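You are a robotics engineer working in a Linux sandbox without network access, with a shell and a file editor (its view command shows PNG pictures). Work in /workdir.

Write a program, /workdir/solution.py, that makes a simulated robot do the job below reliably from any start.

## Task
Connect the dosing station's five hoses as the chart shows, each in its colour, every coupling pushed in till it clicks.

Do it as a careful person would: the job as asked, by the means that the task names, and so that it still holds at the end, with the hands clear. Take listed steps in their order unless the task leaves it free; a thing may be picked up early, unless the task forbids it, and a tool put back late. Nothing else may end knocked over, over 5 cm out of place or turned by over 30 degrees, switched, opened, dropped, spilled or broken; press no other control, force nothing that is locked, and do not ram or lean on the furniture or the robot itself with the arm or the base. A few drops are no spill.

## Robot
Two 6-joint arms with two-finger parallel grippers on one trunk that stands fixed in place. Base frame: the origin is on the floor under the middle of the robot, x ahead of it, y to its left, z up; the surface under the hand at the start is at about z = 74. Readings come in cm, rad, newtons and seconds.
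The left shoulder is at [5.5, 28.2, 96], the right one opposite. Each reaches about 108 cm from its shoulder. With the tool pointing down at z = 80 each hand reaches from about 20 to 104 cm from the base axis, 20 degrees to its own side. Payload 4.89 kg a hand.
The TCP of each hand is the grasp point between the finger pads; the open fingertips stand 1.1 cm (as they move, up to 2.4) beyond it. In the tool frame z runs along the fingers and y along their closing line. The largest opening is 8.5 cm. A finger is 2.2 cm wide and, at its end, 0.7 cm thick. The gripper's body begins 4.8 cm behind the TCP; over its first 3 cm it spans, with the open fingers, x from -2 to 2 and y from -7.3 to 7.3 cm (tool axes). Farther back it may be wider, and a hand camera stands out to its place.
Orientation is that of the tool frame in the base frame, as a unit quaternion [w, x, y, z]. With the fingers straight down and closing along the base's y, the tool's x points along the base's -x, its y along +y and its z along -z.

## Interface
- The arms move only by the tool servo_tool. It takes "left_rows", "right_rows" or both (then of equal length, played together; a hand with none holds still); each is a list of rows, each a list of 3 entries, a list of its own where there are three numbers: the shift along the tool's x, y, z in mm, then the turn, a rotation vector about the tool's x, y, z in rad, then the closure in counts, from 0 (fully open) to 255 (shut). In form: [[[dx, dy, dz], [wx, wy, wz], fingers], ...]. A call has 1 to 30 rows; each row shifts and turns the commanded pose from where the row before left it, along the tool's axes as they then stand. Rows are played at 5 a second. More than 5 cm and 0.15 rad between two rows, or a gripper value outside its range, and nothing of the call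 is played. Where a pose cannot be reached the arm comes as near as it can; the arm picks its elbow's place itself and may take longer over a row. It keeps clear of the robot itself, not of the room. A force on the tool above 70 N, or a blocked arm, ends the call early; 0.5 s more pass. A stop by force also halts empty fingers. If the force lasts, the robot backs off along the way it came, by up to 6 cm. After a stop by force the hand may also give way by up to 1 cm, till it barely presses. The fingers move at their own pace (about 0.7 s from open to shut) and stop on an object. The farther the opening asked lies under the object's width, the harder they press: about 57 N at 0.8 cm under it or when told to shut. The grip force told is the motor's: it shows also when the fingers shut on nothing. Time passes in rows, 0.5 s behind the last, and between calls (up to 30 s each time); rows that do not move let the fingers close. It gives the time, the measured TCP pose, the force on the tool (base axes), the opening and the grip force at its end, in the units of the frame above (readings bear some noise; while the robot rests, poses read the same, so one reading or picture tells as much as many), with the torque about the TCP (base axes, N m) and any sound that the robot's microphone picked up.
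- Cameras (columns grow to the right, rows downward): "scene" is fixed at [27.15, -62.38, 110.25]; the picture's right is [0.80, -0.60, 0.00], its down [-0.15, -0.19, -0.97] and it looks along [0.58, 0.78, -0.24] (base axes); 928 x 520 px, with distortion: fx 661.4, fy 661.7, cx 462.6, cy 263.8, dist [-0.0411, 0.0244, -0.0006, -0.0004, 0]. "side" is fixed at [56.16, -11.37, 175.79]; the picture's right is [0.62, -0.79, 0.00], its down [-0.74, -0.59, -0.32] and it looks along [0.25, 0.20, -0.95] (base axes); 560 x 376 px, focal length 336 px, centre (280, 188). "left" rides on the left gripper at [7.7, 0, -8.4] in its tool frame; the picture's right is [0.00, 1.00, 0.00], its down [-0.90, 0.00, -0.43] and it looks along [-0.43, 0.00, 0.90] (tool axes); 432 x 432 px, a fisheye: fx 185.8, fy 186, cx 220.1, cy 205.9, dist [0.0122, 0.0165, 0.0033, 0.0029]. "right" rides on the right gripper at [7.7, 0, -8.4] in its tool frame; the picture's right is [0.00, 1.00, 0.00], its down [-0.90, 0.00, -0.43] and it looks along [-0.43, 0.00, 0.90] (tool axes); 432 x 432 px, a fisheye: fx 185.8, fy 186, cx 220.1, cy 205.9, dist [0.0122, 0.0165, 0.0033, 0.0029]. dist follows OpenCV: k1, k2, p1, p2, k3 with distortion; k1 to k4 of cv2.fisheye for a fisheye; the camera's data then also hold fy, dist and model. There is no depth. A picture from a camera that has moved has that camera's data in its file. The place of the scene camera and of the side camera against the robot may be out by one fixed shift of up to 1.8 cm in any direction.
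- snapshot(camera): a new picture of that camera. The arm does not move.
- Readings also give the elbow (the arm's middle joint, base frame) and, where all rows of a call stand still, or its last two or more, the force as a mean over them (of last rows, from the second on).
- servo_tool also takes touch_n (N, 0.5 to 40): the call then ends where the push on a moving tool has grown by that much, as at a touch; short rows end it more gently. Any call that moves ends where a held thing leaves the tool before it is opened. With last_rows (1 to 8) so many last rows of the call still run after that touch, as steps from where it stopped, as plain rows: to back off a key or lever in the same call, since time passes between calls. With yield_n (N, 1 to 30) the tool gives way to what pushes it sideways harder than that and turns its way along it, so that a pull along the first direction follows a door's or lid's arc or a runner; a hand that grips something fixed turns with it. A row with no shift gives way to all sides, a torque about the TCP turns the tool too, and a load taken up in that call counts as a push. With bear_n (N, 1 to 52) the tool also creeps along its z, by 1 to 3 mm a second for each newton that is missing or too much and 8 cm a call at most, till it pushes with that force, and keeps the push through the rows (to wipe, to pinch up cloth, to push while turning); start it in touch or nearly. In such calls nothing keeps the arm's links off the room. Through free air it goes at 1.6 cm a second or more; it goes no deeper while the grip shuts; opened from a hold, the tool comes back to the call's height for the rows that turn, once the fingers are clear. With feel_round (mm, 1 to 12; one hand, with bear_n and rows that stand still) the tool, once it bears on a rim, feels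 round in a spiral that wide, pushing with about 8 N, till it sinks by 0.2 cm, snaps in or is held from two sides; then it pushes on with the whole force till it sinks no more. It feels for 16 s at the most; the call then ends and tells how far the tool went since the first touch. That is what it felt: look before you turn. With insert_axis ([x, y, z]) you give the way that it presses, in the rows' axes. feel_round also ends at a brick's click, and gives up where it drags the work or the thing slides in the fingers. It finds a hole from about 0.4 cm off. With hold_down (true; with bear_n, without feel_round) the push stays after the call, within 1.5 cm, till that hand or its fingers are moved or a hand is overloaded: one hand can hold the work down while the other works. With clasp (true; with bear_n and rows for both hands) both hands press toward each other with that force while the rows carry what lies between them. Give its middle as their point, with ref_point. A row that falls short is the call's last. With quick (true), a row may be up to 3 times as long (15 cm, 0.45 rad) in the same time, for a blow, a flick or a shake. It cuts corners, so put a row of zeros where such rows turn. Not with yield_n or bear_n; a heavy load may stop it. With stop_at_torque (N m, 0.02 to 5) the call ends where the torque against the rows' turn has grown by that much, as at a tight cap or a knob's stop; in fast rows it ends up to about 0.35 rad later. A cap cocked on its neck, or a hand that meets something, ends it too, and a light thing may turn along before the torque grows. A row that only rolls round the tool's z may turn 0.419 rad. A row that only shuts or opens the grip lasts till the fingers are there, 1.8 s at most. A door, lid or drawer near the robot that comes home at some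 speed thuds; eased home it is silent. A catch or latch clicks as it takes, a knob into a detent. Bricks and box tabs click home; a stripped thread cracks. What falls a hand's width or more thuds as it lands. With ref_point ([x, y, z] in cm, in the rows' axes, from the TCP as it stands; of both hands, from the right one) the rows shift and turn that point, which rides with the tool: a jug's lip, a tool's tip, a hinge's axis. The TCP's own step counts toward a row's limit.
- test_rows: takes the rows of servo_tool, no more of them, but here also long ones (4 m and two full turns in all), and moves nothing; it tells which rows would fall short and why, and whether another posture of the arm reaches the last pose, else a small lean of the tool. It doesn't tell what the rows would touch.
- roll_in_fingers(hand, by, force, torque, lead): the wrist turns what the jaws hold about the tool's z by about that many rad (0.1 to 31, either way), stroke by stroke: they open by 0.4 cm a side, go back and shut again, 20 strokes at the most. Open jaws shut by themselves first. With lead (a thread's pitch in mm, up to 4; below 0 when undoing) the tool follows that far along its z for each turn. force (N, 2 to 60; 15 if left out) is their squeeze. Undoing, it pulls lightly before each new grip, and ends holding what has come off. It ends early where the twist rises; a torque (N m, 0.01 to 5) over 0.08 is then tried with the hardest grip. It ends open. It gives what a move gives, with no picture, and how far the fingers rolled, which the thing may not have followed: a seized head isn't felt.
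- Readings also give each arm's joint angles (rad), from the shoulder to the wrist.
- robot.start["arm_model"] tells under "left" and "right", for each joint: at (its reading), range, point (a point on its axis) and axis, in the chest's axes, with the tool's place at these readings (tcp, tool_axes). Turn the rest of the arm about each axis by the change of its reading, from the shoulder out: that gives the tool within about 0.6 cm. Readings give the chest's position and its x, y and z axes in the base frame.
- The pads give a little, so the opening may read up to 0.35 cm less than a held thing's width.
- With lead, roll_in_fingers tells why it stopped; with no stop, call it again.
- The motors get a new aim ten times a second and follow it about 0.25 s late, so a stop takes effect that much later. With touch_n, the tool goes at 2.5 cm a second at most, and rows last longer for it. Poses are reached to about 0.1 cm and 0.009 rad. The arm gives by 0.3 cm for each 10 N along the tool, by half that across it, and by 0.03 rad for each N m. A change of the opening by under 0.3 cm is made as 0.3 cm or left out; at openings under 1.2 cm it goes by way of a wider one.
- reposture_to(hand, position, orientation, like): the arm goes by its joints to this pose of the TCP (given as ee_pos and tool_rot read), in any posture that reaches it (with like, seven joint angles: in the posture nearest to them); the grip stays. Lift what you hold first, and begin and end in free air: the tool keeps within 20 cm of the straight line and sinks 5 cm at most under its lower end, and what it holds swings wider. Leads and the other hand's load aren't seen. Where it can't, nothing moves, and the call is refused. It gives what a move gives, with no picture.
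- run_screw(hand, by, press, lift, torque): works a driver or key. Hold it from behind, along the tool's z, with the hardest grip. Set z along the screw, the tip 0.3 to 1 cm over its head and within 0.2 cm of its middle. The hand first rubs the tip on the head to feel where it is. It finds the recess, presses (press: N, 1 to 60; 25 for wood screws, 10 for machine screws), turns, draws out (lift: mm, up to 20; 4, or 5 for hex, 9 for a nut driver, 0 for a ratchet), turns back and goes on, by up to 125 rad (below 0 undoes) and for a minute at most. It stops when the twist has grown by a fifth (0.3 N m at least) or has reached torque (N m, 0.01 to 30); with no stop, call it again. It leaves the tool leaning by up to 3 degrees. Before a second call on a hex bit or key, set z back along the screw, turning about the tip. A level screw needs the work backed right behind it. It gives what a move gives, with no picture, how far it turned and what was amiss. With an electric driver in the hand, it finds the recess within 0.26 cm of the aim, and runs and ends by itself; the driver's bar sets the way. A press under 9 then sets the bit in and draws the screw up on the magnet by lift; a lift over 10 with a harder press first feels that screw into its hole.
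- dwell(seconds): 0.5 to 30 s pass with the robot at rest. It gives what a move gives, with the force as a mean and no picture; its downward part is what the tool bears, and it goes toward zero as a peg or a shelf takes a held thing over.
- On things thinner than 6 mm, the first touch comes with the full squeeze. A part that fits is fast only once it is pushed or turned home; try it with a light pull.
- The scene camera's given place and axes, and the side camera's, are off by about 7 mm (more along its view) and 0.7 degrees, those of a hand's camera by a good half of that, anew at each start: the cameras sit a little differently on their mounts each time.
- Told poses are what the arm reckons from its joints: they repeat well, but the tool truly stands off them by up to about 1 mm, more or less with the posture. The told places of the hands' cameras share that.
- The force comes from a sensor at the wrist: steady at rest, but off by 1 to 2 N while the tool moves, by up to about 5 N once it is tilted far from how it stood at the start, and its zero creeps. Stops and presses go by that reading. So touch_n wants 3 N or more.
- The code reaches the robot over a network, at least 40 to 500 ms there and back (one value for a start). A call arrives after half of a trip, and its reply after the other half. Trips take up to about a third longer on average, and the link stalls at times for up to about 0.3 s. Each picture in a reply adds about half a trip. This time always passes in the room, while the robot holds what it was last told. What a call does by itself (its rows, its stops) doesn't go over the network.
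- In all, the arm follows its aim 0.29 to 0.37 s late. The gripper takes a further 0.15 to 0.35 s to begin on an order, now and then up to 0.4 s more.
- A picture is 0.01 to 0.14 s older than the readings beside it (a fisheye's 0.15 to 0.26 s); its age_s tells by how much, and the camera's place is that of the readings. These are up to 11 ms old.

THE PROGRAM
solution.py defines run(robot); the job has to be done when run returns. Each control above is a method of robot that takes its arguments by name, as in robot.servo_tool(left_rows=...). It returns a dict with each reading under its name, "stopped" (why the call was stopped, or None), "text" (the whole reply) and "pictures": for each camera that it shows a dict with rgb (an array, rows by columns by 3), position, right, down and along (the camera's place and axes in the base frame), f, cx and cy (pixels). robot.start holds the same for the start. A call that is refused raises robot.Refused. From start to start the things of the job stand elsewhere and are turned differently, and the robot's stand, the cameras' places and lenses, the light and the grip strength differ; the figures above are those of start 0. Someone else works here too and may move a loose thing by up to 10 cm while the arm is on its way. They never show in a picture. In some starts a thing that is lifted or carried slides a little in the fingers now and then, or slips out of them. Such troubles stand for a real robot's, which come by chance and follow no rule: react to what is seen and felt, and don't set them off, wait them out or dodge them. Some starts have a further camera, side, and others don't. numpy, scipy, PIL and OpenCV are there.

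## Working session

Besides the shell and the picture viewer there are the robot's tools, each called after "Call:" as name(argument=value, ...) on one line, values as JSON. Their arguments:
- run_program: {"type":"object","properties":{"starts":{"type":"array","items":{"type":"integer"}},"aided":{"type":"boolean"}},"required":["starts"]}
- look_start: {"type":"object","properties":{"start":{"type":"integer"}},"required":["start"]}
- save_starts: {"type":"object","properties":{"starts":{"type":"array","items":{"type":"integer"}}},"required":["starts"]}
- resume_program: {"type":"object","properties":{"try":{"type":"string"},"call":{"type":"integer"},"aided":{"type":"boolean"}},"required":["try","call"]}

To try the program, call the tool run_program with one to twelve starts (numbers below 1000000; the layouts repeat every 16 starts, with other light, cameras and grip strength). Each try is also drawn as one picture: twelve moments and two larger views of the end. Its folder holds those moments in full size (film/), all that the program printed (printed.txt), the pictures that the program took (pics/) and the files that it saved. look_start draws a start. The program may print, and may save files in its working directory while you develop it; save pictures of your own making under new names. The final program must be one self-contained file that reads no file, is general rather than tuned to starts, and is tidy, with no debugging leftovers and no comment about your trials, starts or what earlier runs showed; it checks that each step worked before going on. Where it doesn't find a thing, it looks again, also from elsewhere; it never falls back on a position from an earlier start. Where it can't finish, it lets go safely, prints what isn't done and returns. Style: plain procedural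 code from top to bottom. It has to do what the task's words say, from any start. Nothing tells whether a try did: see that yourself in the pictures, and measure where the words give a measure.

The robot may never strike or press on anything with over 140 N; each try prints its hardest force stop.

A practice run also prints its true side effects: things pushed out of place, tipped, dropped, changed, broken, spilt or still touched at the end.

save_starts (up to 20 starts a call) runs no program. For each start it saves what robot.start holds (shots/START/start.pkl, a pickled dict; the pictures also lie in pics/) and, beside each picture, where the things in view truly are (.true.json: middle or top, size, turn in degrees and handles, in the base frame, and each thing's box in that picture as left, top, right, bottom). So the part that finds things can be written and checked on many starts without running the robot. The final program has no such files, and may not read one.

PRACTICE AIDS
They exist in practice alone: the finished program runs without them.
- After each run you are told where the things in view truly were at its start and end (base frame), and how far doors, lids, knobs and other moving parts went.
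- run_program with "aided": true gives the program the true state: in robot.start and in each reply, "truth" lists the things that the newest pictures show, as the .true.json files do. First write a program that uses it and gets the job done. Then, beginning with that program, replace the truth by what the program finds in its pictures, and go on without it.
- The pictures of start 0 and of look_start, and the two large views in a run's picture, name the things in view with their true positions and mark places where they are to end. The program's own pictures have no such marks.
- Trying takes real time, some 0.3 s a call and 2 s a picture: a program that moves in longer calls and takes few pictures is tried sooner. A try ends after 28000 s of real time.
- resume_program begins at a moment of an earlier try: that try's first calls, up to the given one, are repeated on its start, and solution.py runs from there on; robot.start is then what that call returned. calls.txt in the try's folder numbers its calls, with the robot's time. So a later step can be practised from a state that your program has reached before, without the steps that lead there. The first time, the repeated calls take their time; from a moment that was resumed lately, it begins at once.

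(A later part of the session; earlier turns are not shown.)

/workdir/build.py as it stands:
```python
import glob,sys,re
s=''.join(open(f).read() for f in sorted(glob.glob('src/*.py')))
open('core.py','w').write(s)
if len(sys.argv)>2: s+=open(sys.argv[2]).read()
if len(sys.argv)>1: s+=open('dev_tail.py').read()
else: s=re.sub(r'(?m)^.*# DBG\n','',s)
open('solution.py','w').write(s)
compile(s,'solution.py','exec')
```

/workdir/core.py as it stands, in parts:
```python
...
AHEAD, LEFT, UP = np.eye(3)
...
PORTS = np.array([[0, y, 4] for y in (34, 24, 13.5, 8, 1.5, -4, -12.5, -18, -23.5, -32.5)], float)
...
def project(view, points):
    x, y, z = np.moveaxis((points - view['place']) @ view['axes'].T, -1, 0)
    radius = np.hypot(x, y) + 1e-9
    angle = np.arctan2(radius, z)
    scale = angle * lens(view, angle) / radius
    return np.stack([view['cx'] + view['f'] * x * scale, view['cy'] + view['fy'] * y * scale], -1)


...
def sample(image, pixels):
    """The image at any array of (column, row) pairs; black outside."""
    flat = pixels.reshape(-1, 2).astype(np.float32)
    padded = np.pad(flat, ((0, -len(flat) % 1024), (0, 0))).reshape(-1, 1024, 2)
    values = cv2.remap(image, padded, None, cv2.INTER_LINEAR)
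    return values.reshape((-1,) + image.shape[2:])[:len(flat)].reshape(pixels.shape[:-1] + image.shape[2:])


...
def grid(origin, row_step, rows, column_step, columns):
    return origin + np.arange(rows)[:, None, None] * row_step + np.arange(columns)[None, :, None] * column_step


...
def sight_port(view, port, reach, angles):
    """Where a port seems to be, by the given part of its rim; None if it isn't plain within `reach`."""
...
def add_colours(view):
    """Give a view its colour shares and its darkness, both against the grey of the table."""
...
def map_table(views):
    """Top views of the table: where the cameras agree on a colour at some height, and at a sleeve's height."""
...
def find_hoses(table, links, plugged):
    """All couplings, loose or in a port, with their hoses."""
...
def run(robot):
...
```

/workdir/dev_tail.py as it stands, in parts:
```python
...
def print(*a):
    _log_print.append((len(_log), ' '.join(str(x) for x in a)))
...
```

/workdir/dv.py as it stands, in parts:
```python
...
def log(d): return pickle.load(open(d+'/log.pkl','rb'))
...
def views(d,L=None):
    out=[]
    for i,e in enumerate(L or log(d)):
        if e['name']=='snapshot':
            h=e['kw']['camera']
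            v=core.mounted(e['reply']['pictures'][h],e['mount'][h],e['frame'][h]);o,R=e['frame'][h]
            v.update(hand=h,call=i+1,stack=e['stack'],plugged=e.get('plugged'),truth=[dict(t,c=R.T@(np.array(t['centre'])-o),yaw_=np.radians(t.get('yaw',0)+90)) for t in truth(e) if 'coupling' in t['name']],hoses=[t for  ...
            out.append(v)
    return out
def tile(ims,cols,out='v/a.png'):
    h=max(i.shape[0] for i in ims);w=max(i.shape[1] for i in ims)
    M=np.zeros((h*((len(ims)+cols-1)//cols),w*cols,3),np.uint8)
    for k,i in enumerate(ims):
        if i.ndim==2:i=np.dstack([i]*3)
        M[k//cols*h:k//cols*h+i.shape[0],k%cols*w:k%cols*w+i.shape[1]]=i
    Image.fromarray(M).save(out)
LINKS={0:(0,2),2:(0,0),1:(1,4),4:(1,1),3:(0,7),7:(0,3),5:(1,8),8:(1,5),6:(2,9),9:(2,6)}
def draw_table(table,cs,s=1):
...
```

Call:
run_program(starts=[0,8,9,10,12,14], aided=true)

```text
start 0: the program ran to its end; ended at 295 s after 145 calls; force stops 0; side effects: none; picture: runs/012_start0/film.png
truly, at the start (base frame, cm): blue hose middle [68.9, 25.6, 74.4]; blue coupling middle [77.4, 35.5, 74.9], turned -61.0 degrees; blue coupling middle [81.8, 27.7, 74.9], turned -61.0 degrees; pink hose middle [69.6, 12.1, 74.4]; pink coupling middle [78.1, 22.0, 74.9], turned -60.0 degrees; pink coupling middle [82.5, 14.2, 74.9], turned -61.0 degrees; blue hose middle [77.9, 7.9, 75.0]; blue coupling middle [85.9, -1.6, 74.9], turned -160.0 degrees; blue coupling middle [80.8, -4.7, 74.9], turned -149.0 degrees; pink hose middle [68.3, -11.8, 74.7]; pink coupling middle [80.2, -8.4, 74.9], turned -95.0 degrees; pink coupling middle [80.7, -13.3, 75.6], turned -78.0 degrees; green hose middle [73.6, -15.1, 74.4]; green coupling middle [86.4, -18.2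, 74.9], turned -125.0 degrees; green coupling middle [80.6, -26.5, 74.9], turned -128.0 degrees
truly, at the end (base frame, cm): blue hose middle [53.0, 43.4, 74.4]; blue coupling middle [64.9, 49.2, 74.9], turned -87.0 degrees; blue coupling middle [65.6, 38.8, 74.9], turned -88.0 degrees; pink hose middle [52.9, 23.4, 74.4]; pink coupling middle [64.8, 28.7, 74.9], turned -90.0 degrees; pink coupling middle [65.5, 19.0, 74.9], turned -87.0 degrees; blue hose middle [53.1, 3.6, 74.4]; blue coupling middle [65.1, 9.0, 74.9], turned -88.0 degrees; blue coupling middle [65.6, -0.4, 74.9], turned -86.0 degrees; pink hose middle [52.9, -17.1, 74.4]; pink coupling middle [65.2, -14.1, 74.9], turned -98.0 degrees; pink coupling middle [65.2, -21.5, 74.9], turned -89.0 degrees; green hose middle [52.9, -38.0, 74.4]; green coupling middle [65.5, -36.5, 74.9], turned -103.0 degrees; green coupling middle [64.6, -42.7, 74.9], turned -91.0 degrees
Not connected: DETERGENT OUT, SOFTENER OUT, A IN, A OUT, B IN, B OUT, MANIFOLD 1, MANIFOLD 2, MANIFOLD 3, WATER | real s 373

start 8: the program ran to its end; ended at 322 s after 147 calls; force stops 0; side effects: none; picture: runs/012_start8/film.png
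truly, at the start (base frame, cm): blue hose middle [54.2, 44.8, 74.4]; blue coupling middle [67.1, 46.8, 74.9], turned -101.0 degrees; blue coupling middle [65.4, 37.9, 74.9], turned -101.0 degrees; pink hose middle [54.9, 17.3, 74.7]; pink coupling middle [67.4, 21.9, 74.9], turned -90.0 degrees; pink coupling middle [67.0, 11.9, 74.9], turned -94.0 degrees; blue hose middle [60.9, 17.1, 74.4]; blue coupling middle [70.5, 26.1, 74.9], turned -66.0 degrees; blue coupling middle [74.0, 17.8, 74.9], turned -68.0 degrees; pink hose middle [61.5, 8.7, 74.9]; pink coupling middle [73.0, 12.9, 74.9], turned -84.0 degrees; pink coupling middle [73.8, 3.9, 74.9], turned -84.0 degrees; green hose middle [49.2, -19.3, 74.4]; green coupling middle [60.2, -12.0, 74.9], turned -77.0 degrees; green coupling middle [62.3, -20.8, 74.9], turned -76.0 degrees
truly, at the end (base frame, cm): blue hose middle [43.0, 53.0, 74.4]; blue coupling middle [55.5, 57.4, 74.9], turned -93.0 degrees; blue coupling middle [55.0, 46.9, 74.9], turned -95.0 degrees; pink hose middle [42.9, 33.4, 74.4]; pink coupling middle [54.9, 40.5, 74.9], turned -82.0 degrees; pink coupling middle [55.3, 26.5, 74.9], turned -98.0 degrees; blue hose middle [42.9, 13.9, 74.4]; blue coupling middle [54.8, 19.5, 74.9], turned -86.0 degrees; blue coupling middle [55.3, 11.5, 74.9], turned -78.0 degrees; pink hose middle [42.7, -5.6, 74.5]; pink coupling middle [53.8, 0.2, 74.9], turned -74.0 degrees; pink coupling middle [54.9, -7.5, 74.9], turned -68.0 degrees; green hose middle [42.8, -27.5, 74.4]; green coupling middle [55.6, -24.1, 74.9], turned -97.0 degrees; green coupling middle [54.3, -34.1, 74.9], turned -98.0 degrees
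Not connected: DETERGENT OUT, SOFTENER OUT, A IN, A OUT, B IN, B OUT, MANIFOLD 1, MANIFOLD 2, MANIFOLD 3, WATER | real s 389

start 9: the program ran to its end; ended at 305 s after 147 calls; force stops 0; side effects: none; picture: runs/012_start9/film.png
truly, at the start (base frame, cm): blue hose middle [56.3, 33.2, 74.6]; blue coupling middle [66.6, 41.4, 74.9], turned -71.0 degrees; blue coupling middle [69.4, 32.3, 74.9], turned -73.0 degrees; pink hose middle [62.9, 27.7, 74.4]; pink coupling middle [75.7, 25.0, 74.9], turned -123.0 degrees; pink coupling middle [71.0, 17.2, 74.9], turned -121.0 degrees; blue hose middle [61.8, 9.9, 74.4]; blue coupling middle [74.9, 10.4, 74.9], turned -108.0 degrees; blue coupling middle [72.1, 1.8, 74.9], turned -108.0 degrees; pink hose middle [57.8, -11.7, 74.4]; pink coupling middle [67.6, -2.9, 74.9], turned -68.0 degrees; pink coupling middle [70.9, -11.3, 74.9], turned -68.0 degrees; green hose middle [61.0, -25.7, 74.4]; green coupling middle [72.6, -19.5, 74.9], turned -82.0 degrees; green coupling middle [73.8, -28.4, 74.9], turned -82.0 degrees
truly, at the end (base frame, cm): blue hose middle [43.0, 48.3, 74.4]; blue coupling middle [54.9, 55.3, 74.9], turned -82.0 degrees; blue coupling middle [55.5, 41.6, 74.9], turned -97.0 degrees; pink hose middle [43.0, 28.6, 74.4]; pink coupling middle [55.1, 33.9, 74.9], turned -88.0 degrees; pink coupling middle [55.5, 24.5, 74.9], turned -87.0 degrees; blue hose middle [42.9, 8.8, 74.4]; blue coupling middle [54.8, 14.4, 74.9], turned -87.0 degrees; blue coupling middle [55.5, 5.1, 74.9], turned -84.0 degrees; pink hose middle [43.0, -11.8, 74.4]; pink coupling middle [55.3, -6.8, 74.9], turned -91.0 degrees; pink coupling middle [55.1, -17.7, 74.9], turned -94.0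 degrees; green hose middle [42.9, -32.4, 74.4]; green coupling middle [55.5, -28.2, 74.9], turned -93.0 degrees; green coupling middle [54.9, -37.6, 74.9], turned -92.0 degrees
Not connected: DETERGENT OUT, SOFTENER OUT, A IN, A OUT, B IN, B OUT, MANIFOLD 1, MANIFOLD 2, MANIFOLD 3, WATER | real s 363

start 10: the program ran to its end; ended at 254 s after 134 calls; force stops 0; side effects: none; picture: runs/012_start10/film.png
truly, at the start (base frame, cm): blue hose middle [54.1, 41.8, 74.4]; blue coupling middle [66.5, 46.1, 74.9], turned -91.0 degrees; blue coupling middle [66.3, 37.1, 74.9], turned -91.0 degrees; pink hose middle [59.9, 17.9, 74.6]; pink coupling middle [72.3, 21.4, 74.9], turned -94.0 degrees; pink coupling middle [72.2, 14.3, 74.9], turned -87.0 degrees; blue hose middle [60.5, 12.4, 74.7]; blue coupling middle [72.7, 17.3, 74.9], turned -98.0 degrees; blue coupling middle [71.4, 8.5, 74.9], turned -97.0 degrees; pink hose middle [51.5, 6.0, 74.7]; pink coupling middle [64.3, 9.0, 74.9], turned -96.0 degrees; pink coupling middle [63.2, 0.2, 74.9], turned -97.0 degrees; green hose middle [61.2, -15.7, 74.4]; green coupling middle [73.5, -11.0, 74.9], turned -89.0 degrees; green coupling middle [73.6, -20.0, 74.9], turned -89.0 degrees
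truly, at the end (base frame, cm): blue hose middle [42.9, 53.5, 74.4]; blue coupling middle [54.9, 58.7, 74.9], turned -89.0 degrees; blue coupling middle [55.4, 49.3, 74.9], turned -87.0 degrees; pink hose middle [43.0, 32.8, 74.8]; pink coupling middle [55.2, 38.0, 75.0], turned -93.0 degrees; pink coupling middle [55.1, 25.8, 74.9], turned -99.0 degrees; blue hose middle [42.3, 13.6, 74.8]; blue coupling middle [54.2, 17.7, 74.9], turned -102.0 degrees; blue coupling middle [53.4, 11.0, 74.9], turned -93.0 degrees; pink hose middle [75.2, 1.1, 79.8]; pink coupling middle [67.1, 10.3, 75.0], turned -119.0 degrees; pink coupling middle [64.3, 4.5, 75.0], turned -126.0 degrees; green hose middle [42.9, -27.4, 74.4]; green coupling middle [55.5, -23.2, 74.9], turned -93.0 degrees; green coupling middle [54.8, -33.1, 74.9], turned -93.0 degrees
Not connected: DETERGENT OUT, SOFTENER OUT, A IN, A OUT, B IN, B OUT, MANIFOLD 1, MANIFOLD 2, MANIFOLD 3, WATER | real s 308

start 12: the program ran to its end; ended at 344 s after 146 calls; force stops 0; side effects: none; picture: runs/012_start12/film.png
truly, at the start (base frame, cm): blue hose middle [61.4, 21.1, 74.4]; blue coupling middle [74.3, 23.6, 74.9], turned -99.0 degrees; blue coupling middle [72.9, 14.7, 74.9], turned -99.0 degrees; pink hose middle [74.3, 19.2, 75.2]; pink coupling middle [87.4, 17.1, 74.9], turned -123.0 degrees; pink coupling middle [82.4, 9.6, 74.9], turned -123.0 degrees; blue hose middle [68.4, 1.7, 74.4]; blue coupling middle [81.3, 3.5, 74.9], turned -101.0 degrees; blue coupling middle [79.8, -4.2, 74.9], turned -97.0 degrees; pink hose middle [62.0, -14.5, 74.4]; pink coupling middle [71.3, -5.6, 74.9], turned -67.0 degrees; pink coupling middle [75.1, -13.3, 74.9], turned -65.0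 degrees; green hose middle [64.4, -29.1, 74.4]; green coupling middle [77.1, -25.8, 74.9], turned -96.0 degrees; green coupling middle [76.2, -34.7, 74.9], turned -96.0 degrees
truly, at the end (base frame, cm): blue hose middle [53.0, 38.7, 74.4]; blue coupling middle [65.0, 44.5, 74.9], turned -86.0 degrees; blue coupling middle [65.6, 34.3, 74.9], turned -87.0 degrees; pink hose middle [52.5, 18.8, 74.4]; pink coupling middle [64.6, 23.9, 74.9], turned -93.0 degrees; pink coupling middle [64.5, 14.2, 75.0], turned -93.0 degrees; blue hose middle [53.1, -1.2, 74.4]; blue coupling middle [65.1, 4.1, 74.9], turned -88.0 degrees; blue coupling middle [65.7, -5.0, 74.9], turned -85.0 degrees; pink hose middle [58.7, -33.8, 74.6]; pink coupling middle [70.3, -26.1, 75.1], turned 146.0 degrees; pink coupling middle [58.0, -19.6, 75.1], turned 163.0 degrees; green hose middle [53.2, -43.3, 74.6]; green coupling middle [65.0, -43.5, 74.9], turned -114.0 degrees; green coupling middle [65.3, -48.3, 74.9], turned -95.0 degrees
Not connected: DETERGENT OUT, SOFTENER OUT, A IN, A OUT, B IN, B OUT, MANIFOLD 1, MANIFOLD 2, MANIFOLD 3, WATER | real s 408

start 14: the program ran to its end; ended at 320 s after 149 calls; force stops 0; side effects: none; picture: runs/012_start14/film.png
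truly, at the start (base frame, cm): blue hose middle [71.6, 21.5, 74.4]; blue coupling middle [81.3, 30.3, 74.9], turned -68.0 degrees; blue coupling middle [84.7, 22.0, 74.9], turned -68.0 degrees; pink hose middle [64.5, -4.1, 74.8]; pink coupling middle [76.2, 2.1, 74.9], turned -79.0 degrees; pink coupling middle [77.0, -5.5, 74.9], turned -76.0 degrees; blue hose middle [65.3, -5.2, 74.6]; blue coupling middle [78.6, -3.0, 74.9], turned -103.0 degrees; blue coupling middle [75.4, -14.9, 74.9], turned -112.0 degrees; pink hose middle [66.5, -17.7, 74.4]; pink coupling middle [79.2, -17.8, 74.9], turned -112.0 degrees; pink coupling middle [77.1, -25.5, 74.9], turned -107.0 degrees; green hose middle [73.2, -25.2, 74.6]; green coupling middle [86.0, -24.0, 74.9], turned -106.0 degrees; green coupling middle [84.2, -32.8, 74.9], turned -105.0 degrees
truly, at the end (base frame, cm): blue hose middle [53.0, 33.4, 74.4]; blue coupling middle [65.0, 38.6, 74.9], turned -89.0 degrees; blue coupling middle [65.5, 29.4, 74.9], turned -86.0 degrees; pink hose middle [56.9, 2.7, 74.6]; pink coupling middle [69.7, 5.4, 75.1], turned 120.0 degrees; pink coupling middle [66.0, 11.1, 75.0], turned 112.0 degrees; blue hose middle [63.3, -19.4, 74.5]; blue coupling middle [70.0, -9.3, 75.1], turned 164.0 degrees; blue coupling middle [67.6, -7.7, 75.1], turned 143.0 degrees; pink hose middle [52.7, -26.8, 74.5]; pink coupling middle [64.1, -21.6, 74.9], turned -92.0 degrees; pink coupling middle [65.8, -31.9, 74.9], turned -94.0 degrees; green hose middle [53.1, -48.9, 74.4]; green coupling middle [65.4, -48.6, 74.9], turned -110.0 degrees; green coupling middle [64.6, -55.2, 74.9], turned -100.0 degrees
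Not connected: DETERGENT OUT, SOFTENER OUT, A IN, A OUT, B IN, B OUT, MANIFOLD 1, MANIFOLD 2, MANIFOLD 3, WATER | real s 399
```

```bash
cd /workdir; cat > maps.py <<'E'
# maps.py cols run[:from:to] ... : all survey maps of a run (colour layer with found couplings)
from dv import *
from core import *
import core,sys
core.MAP_ROWS=255
ims=[]
for a in sys.argv[2:]:
    d,*r=a.split(':');r=[int(q) for q in r] or [0,9999]
    V=[v for v in views('runs/'+d) if 'survey' in v['stack']]
    for i in range(0,len(V)-3,4):
        S=V[i:i+4]
        if not r[0]<=S[-1]['call']<=r[1]: continue
        T=map_table([add_colours(v) for v in S]);cs=find_hoses(T,LINKS,S[-1]['plugged'])
        im=draw_table(T,cs,2);cv2.putText(im,'%s:%d'%(d[9:],S[-1]['call']),(10,500),0,1.2,(255,255,255),2)
        ims.append(cv2.resize(im,(480,204),interpolation=cv2.INTER_AREA))
tile(ims,int(sys.argv[1]))
E
grep -h -E "stage|pinched|test" runs/012_start1[024]/trace.txt | cut -c1-150 | paste - - ; python3 maps.py 4 012_start10 012_start12:80:999 012_start14
```

```text
36 stage left blue [-33.1  30.7] 0 1.2 [-95. -90.] 42	40 pinched 0.56
58 stage left pink [-27.3   6.8] 0 1.0 [-99. -90.] 22	62 pinched 0.52
80 stage left blue [-25.6   1.3] -1 0.6 [-96. -96.] 2	85 pinched 0.56
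112 stage right green [-25.9 -26.8] 0 1.3 [91. 90.] -38	117 pinched 0.56
36 stage left blue [-35.6  26.1] 0 1.1 [-95. -90.] 42	40 pinched 0.56
58 stage left pink [-20.9  27.3] 0 1.3 [-126.  -90.] 22	63 pinched 0.52
81 stage left blue [-28.6   6.8] 0 1.3 [-100.  -90.] 2	85 pinched 0.56
102 stage right pink [-34.3 -14.4] 0 1.2 [116.  90.] -18	106 pinched 0.52
124 stage right green [-32.5 -25.7] 3 0.5 [ 98. 108.] -38	129 pinched 0.52
36 stage left blue [-25.   27.5] 0 1.3 [-72. -90.] 42	40 pinched 0.56
57 stage right pink [-24.3   0.3] 20 -0.5 [13.  0.] 22	63 pinched 0.56
81 stage right blue [-22.5  11.2] 12 0.7 [-41. -17.] 2	86 pinched 0.56
104 stage right pink [-30.5  -7.6] 2 0.6 [ 84. 102.] -18	109 pinched 0.52
127 stage right green [-22.9 -19.1] 5 0.8 [110. 120.] -38	132 pinched 0.56Traceback (most recent call last):
  File "/workdir/maps.py", line 9, in <module>
    V=[v for v in views('runs/'+d) if 'survey' in v['stack']]
                  ~~~~~^^^^^^^^^^^
  File "/workdir/dv.py", line 12, in views
    v=core.mounted(e['reply']['pictures'][h],e['mount'][h],e['frame'][h]);o,R=e['frame'][h]
                                             ~~~~~~~~~~^^^
KeyError: 'scene'
```

View /workdir/v/a.png

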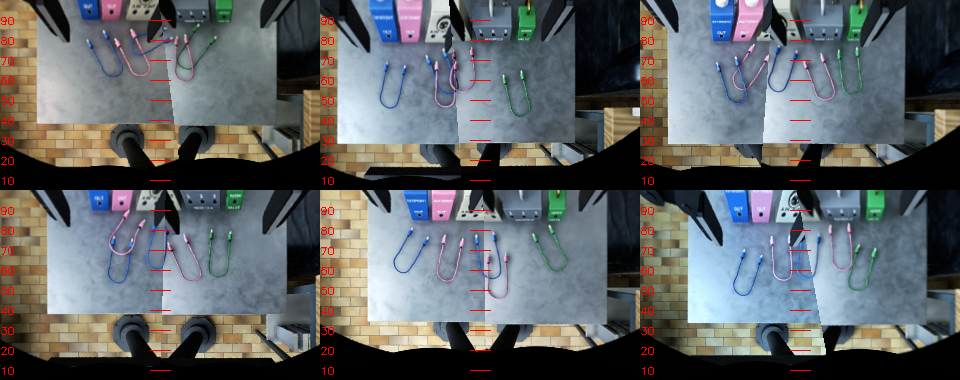

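```bash
cd /workdir && sed -i "s/if e\['name'\]=='snapshot':/if e['name']=='snapshot' and e['kw']['camera'] in e['mount']:/" dv.py && python3 maps.py 4 012_start10 012_start12:80:999 012_start14 && python3 - <<'E'
from dv import *
ims=[]
for d,ks in (('012_start14',(0,1,2,3,4,5)),('012_start10',(4,5)),('012_start12',(0,))):
    P=[e['reply']['pictures']['scene']['rgb'] for e in log('runs/'+d) if e['name']=='snapshot' and e['kw']['camera']=='scene']
    ims+=[cv2.resize(P[k][130:520,100:800],(525,292),interpolation=cv2.INTER_AREA) for k in ks]
tile(ims,3,'v/b.png')
E
```

```text
(no output)
```

View /workdir/v/a.png

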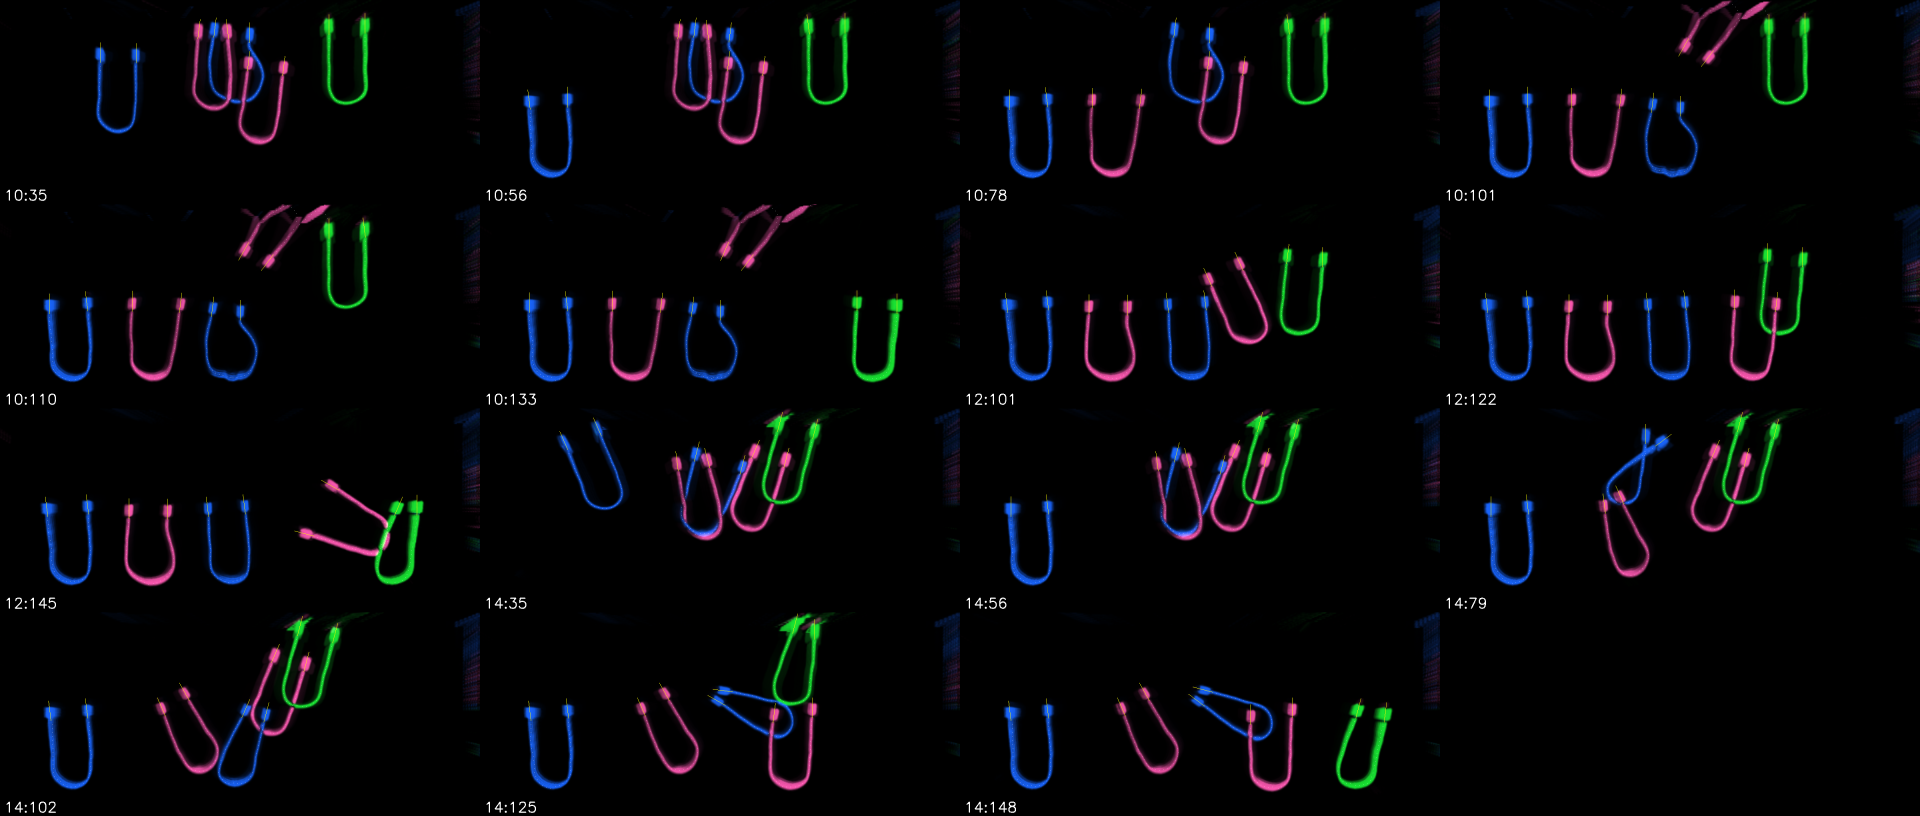

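View /workdir/v/b.png

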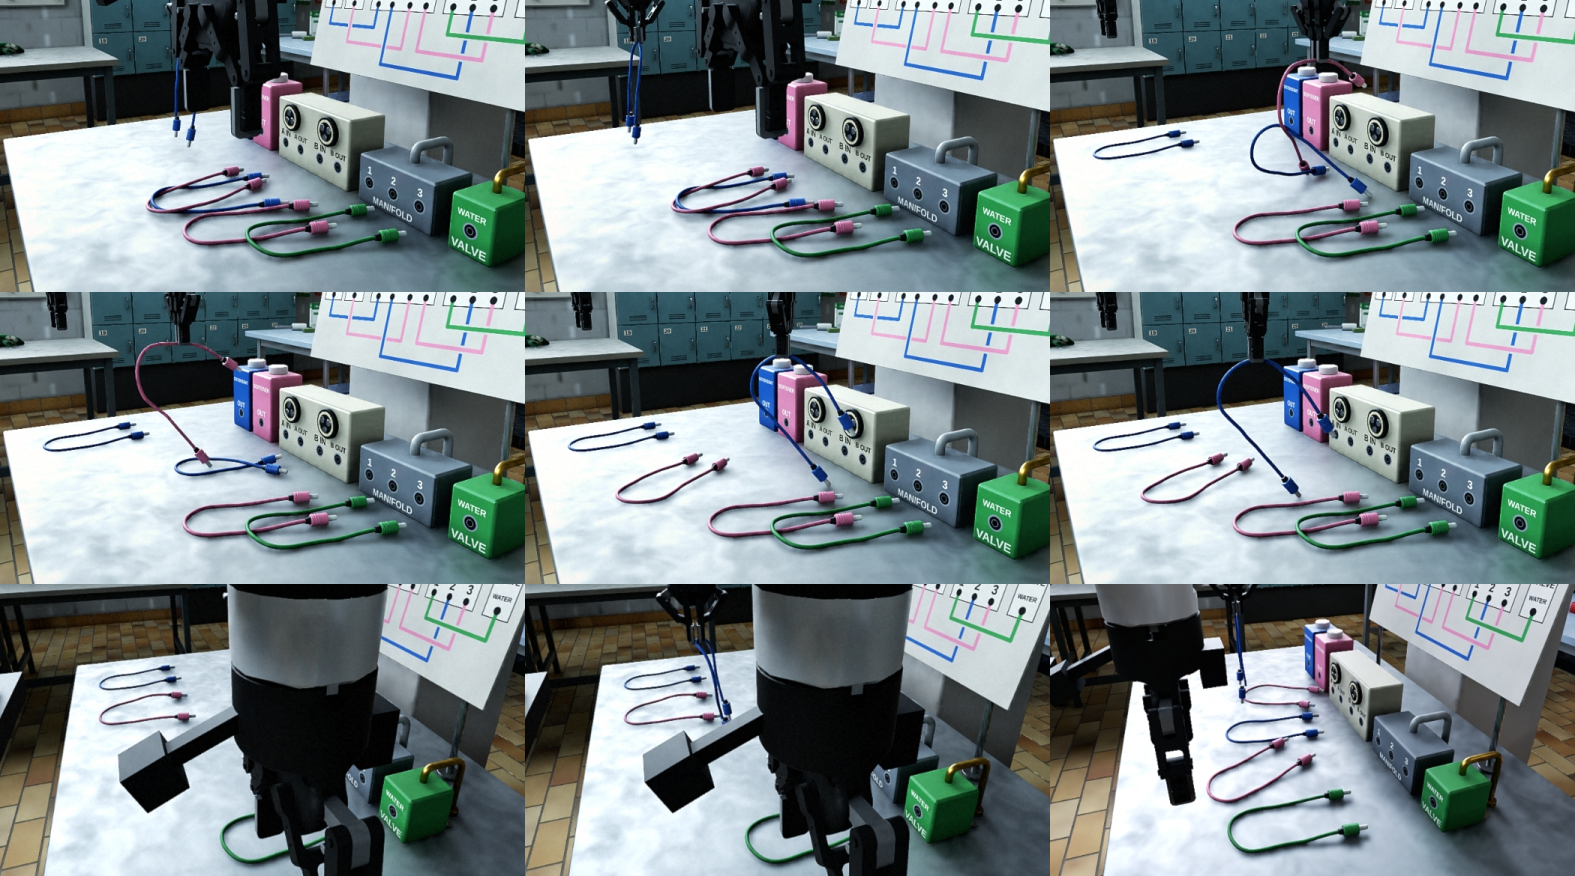

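```bash
cd /workdir
cat > t4.py <<'E'
from dv import *
from core import *
import sys,re
ims=[];rows=[]
for d in sorted(glob.glob('runs/009*')):
    L=log(d);V={v['call']:v for v in views(d,L)};T=[l.split(None,2) for l in open(d+'/trace.txt') if len(l.split())>2]
    for n,(c,k,r) in enumerate(T):
        if k=='next': port=int(r.split()[-1])
        if k=='stem' and T[n+1][1]=='probe':
            v=V[int(c)];w=T[n+1][2].replace('[',' ').split();tip=np.array(r.split('[')[1].replace(']','').split(),float)
            m=sight_port(v,port,.6,np.radians(np.arange(35,146,5)))
            out=[]
            for b0,b1,rad,z in ((.3,1.0,.4,0),(1.7,2.4,.9,0)):
                P=grid(m+[tip[0]-b0,1.5,z],-(b1-b0)/9*AHEAD,10,-.03*LEFT,101)
                s=np.sqrt(sample(v['rgb'].astype(np.float32),project(v,P)).mean(0)+10)
                g=ndimage.gaussian_filter1d(s,2,axis=0,order=1)
                sc=[-(g[50+o-38:50+o+39]*g[50+o-38:50+o+39][::-1]).sum() for o in range(-11,12)]
                out.append(-.03*(np.argmax(sc)-11))
            rows.append((d[-2:],v['hand'][0],port,round(m[1]-PORTS[port,1],2),tip[1],*np.round(out,2),w[0],float(w[2]),w[4]))
            if float(w[2])<.45 or len(rows)%12==0:
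                P=grid(m+[0,2,1.5],-.03*UP,200,-.03*LEFT,133);im=sample(v['rgb'],project(v,P)).copy();im[:12,66]=(255,0,0);im[-12:,66]=(255,0,0);cv2.putText(im,'%s %s'%(d[-2:],w[2]),(2,22),0,.45,(255,255,0),1);ims.append(im)
for r in rows:
    if r[8]<.45: print(*r)
for s in sorted({r[0] for r in rows}):
    for h in 'lr':
        A=np.array([r[3:7] for r in rows if r[0]==s and r[1]==h]);print(s,h,len(A),A.mean(0).round(2),A.std(0).round(2))
tile(ims,10)
E
python3 build.py >/dev/null; python3 t4.py
```

```text
26 l 7 0.01 -0.04 0.33 -0.03 0 0.23 2.1
26 l 7 0.04 0.03 0.33 0.03 0 0.03 1.5
27 l 3 0.17 -0.14 -0.27 -0.33 0 -0.14 -2.4
28 r 9 -0.01 -0.02 0.33 0.24 0 0.14 -0.3
28 l 0 -0.01 -0.02 0.3 -0.03 0 0.24 1.7
28 l 0 -0.0 -0.06 0.27 -0.03 0 -0.04 0.3
28 l 0 0.02 -0.06 0.27 -0.06 0.22 0.34 -1.9
28 l 0 0.0 -0.05 0.09 -0.06 -0.22 -0.61 0.2
28 l 0 0.01 -0.06 -0.03 -0.03 0 0.06 -0.5
28 l 1 0.02 -0.03 -0.06 -0.06 0 0.38 2.5
29 l 3 -0.01 -0.04 0.27 0.12 0 0.28 1.
31 l 3 0.03 0.01 0.3 -0.06 0 0.15 1.
24 l 6 [0.05 0.02 0.12 0.14] [0.01 0.05 0.07 0.03]
24 r 3 [ 0.03 -0.02  0.22  0.2 ] [0.   0.04 0.16 0.08]
25 l 6 [0.01 0.02 0.04 0.13] [0.01 0.05 0.05 0.08]
25 r 4 [-0.01 -0.04  0.14 -0.11] [0.01 0.03 0.03 0.12]
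26 l 9 [ 0.01 -0.    0.09 -0.01] [0.01 0.03 0.17 0.02]
26 r 3 [ 0.02 -0.03  0.19  0.  ] [0.   0.08 0.16 0.06]
27 l 6 [ 0.04 -0.02 -0.01 -0.09] [0.06 0.08 0.23 0.11]
27 r 5 [ 0.03 -0.01  0.08 -0.01] [0.01 0.07 0.14 0.08]
28 l 8 [ 0.   -0.04  0.09 -0.04] [0.01 0.02 0.15 0.02]
28 r 7 [0.01 0.01 0.26 0.1 ] [0.01 0.07 0.12 0.13]
29 l 6 [ 0.   -0.03  0.18  0.04] [0.01 0.05 0.13 0.08]
29 r 5 [ 0.02 -0.03  0.14 -0.05] [0.02 0.05 0.07 0.06]
30 l 3 [ 0.03 -0.01  0.04  0.02] [0.   0.02 0.04 0.04]
30 r 8 [ 0.04 -0.02  0.17  0.07] [0.01 0.04 0.14 0.05]
31 l 6 [ 0.01 -0.02  0.16 -0.02] [0.02 0.07 0.11 0.08]
31 r 6 [0.02 0.03 0.26 0.11] [0.01 0.06 0.05 0.09]
```

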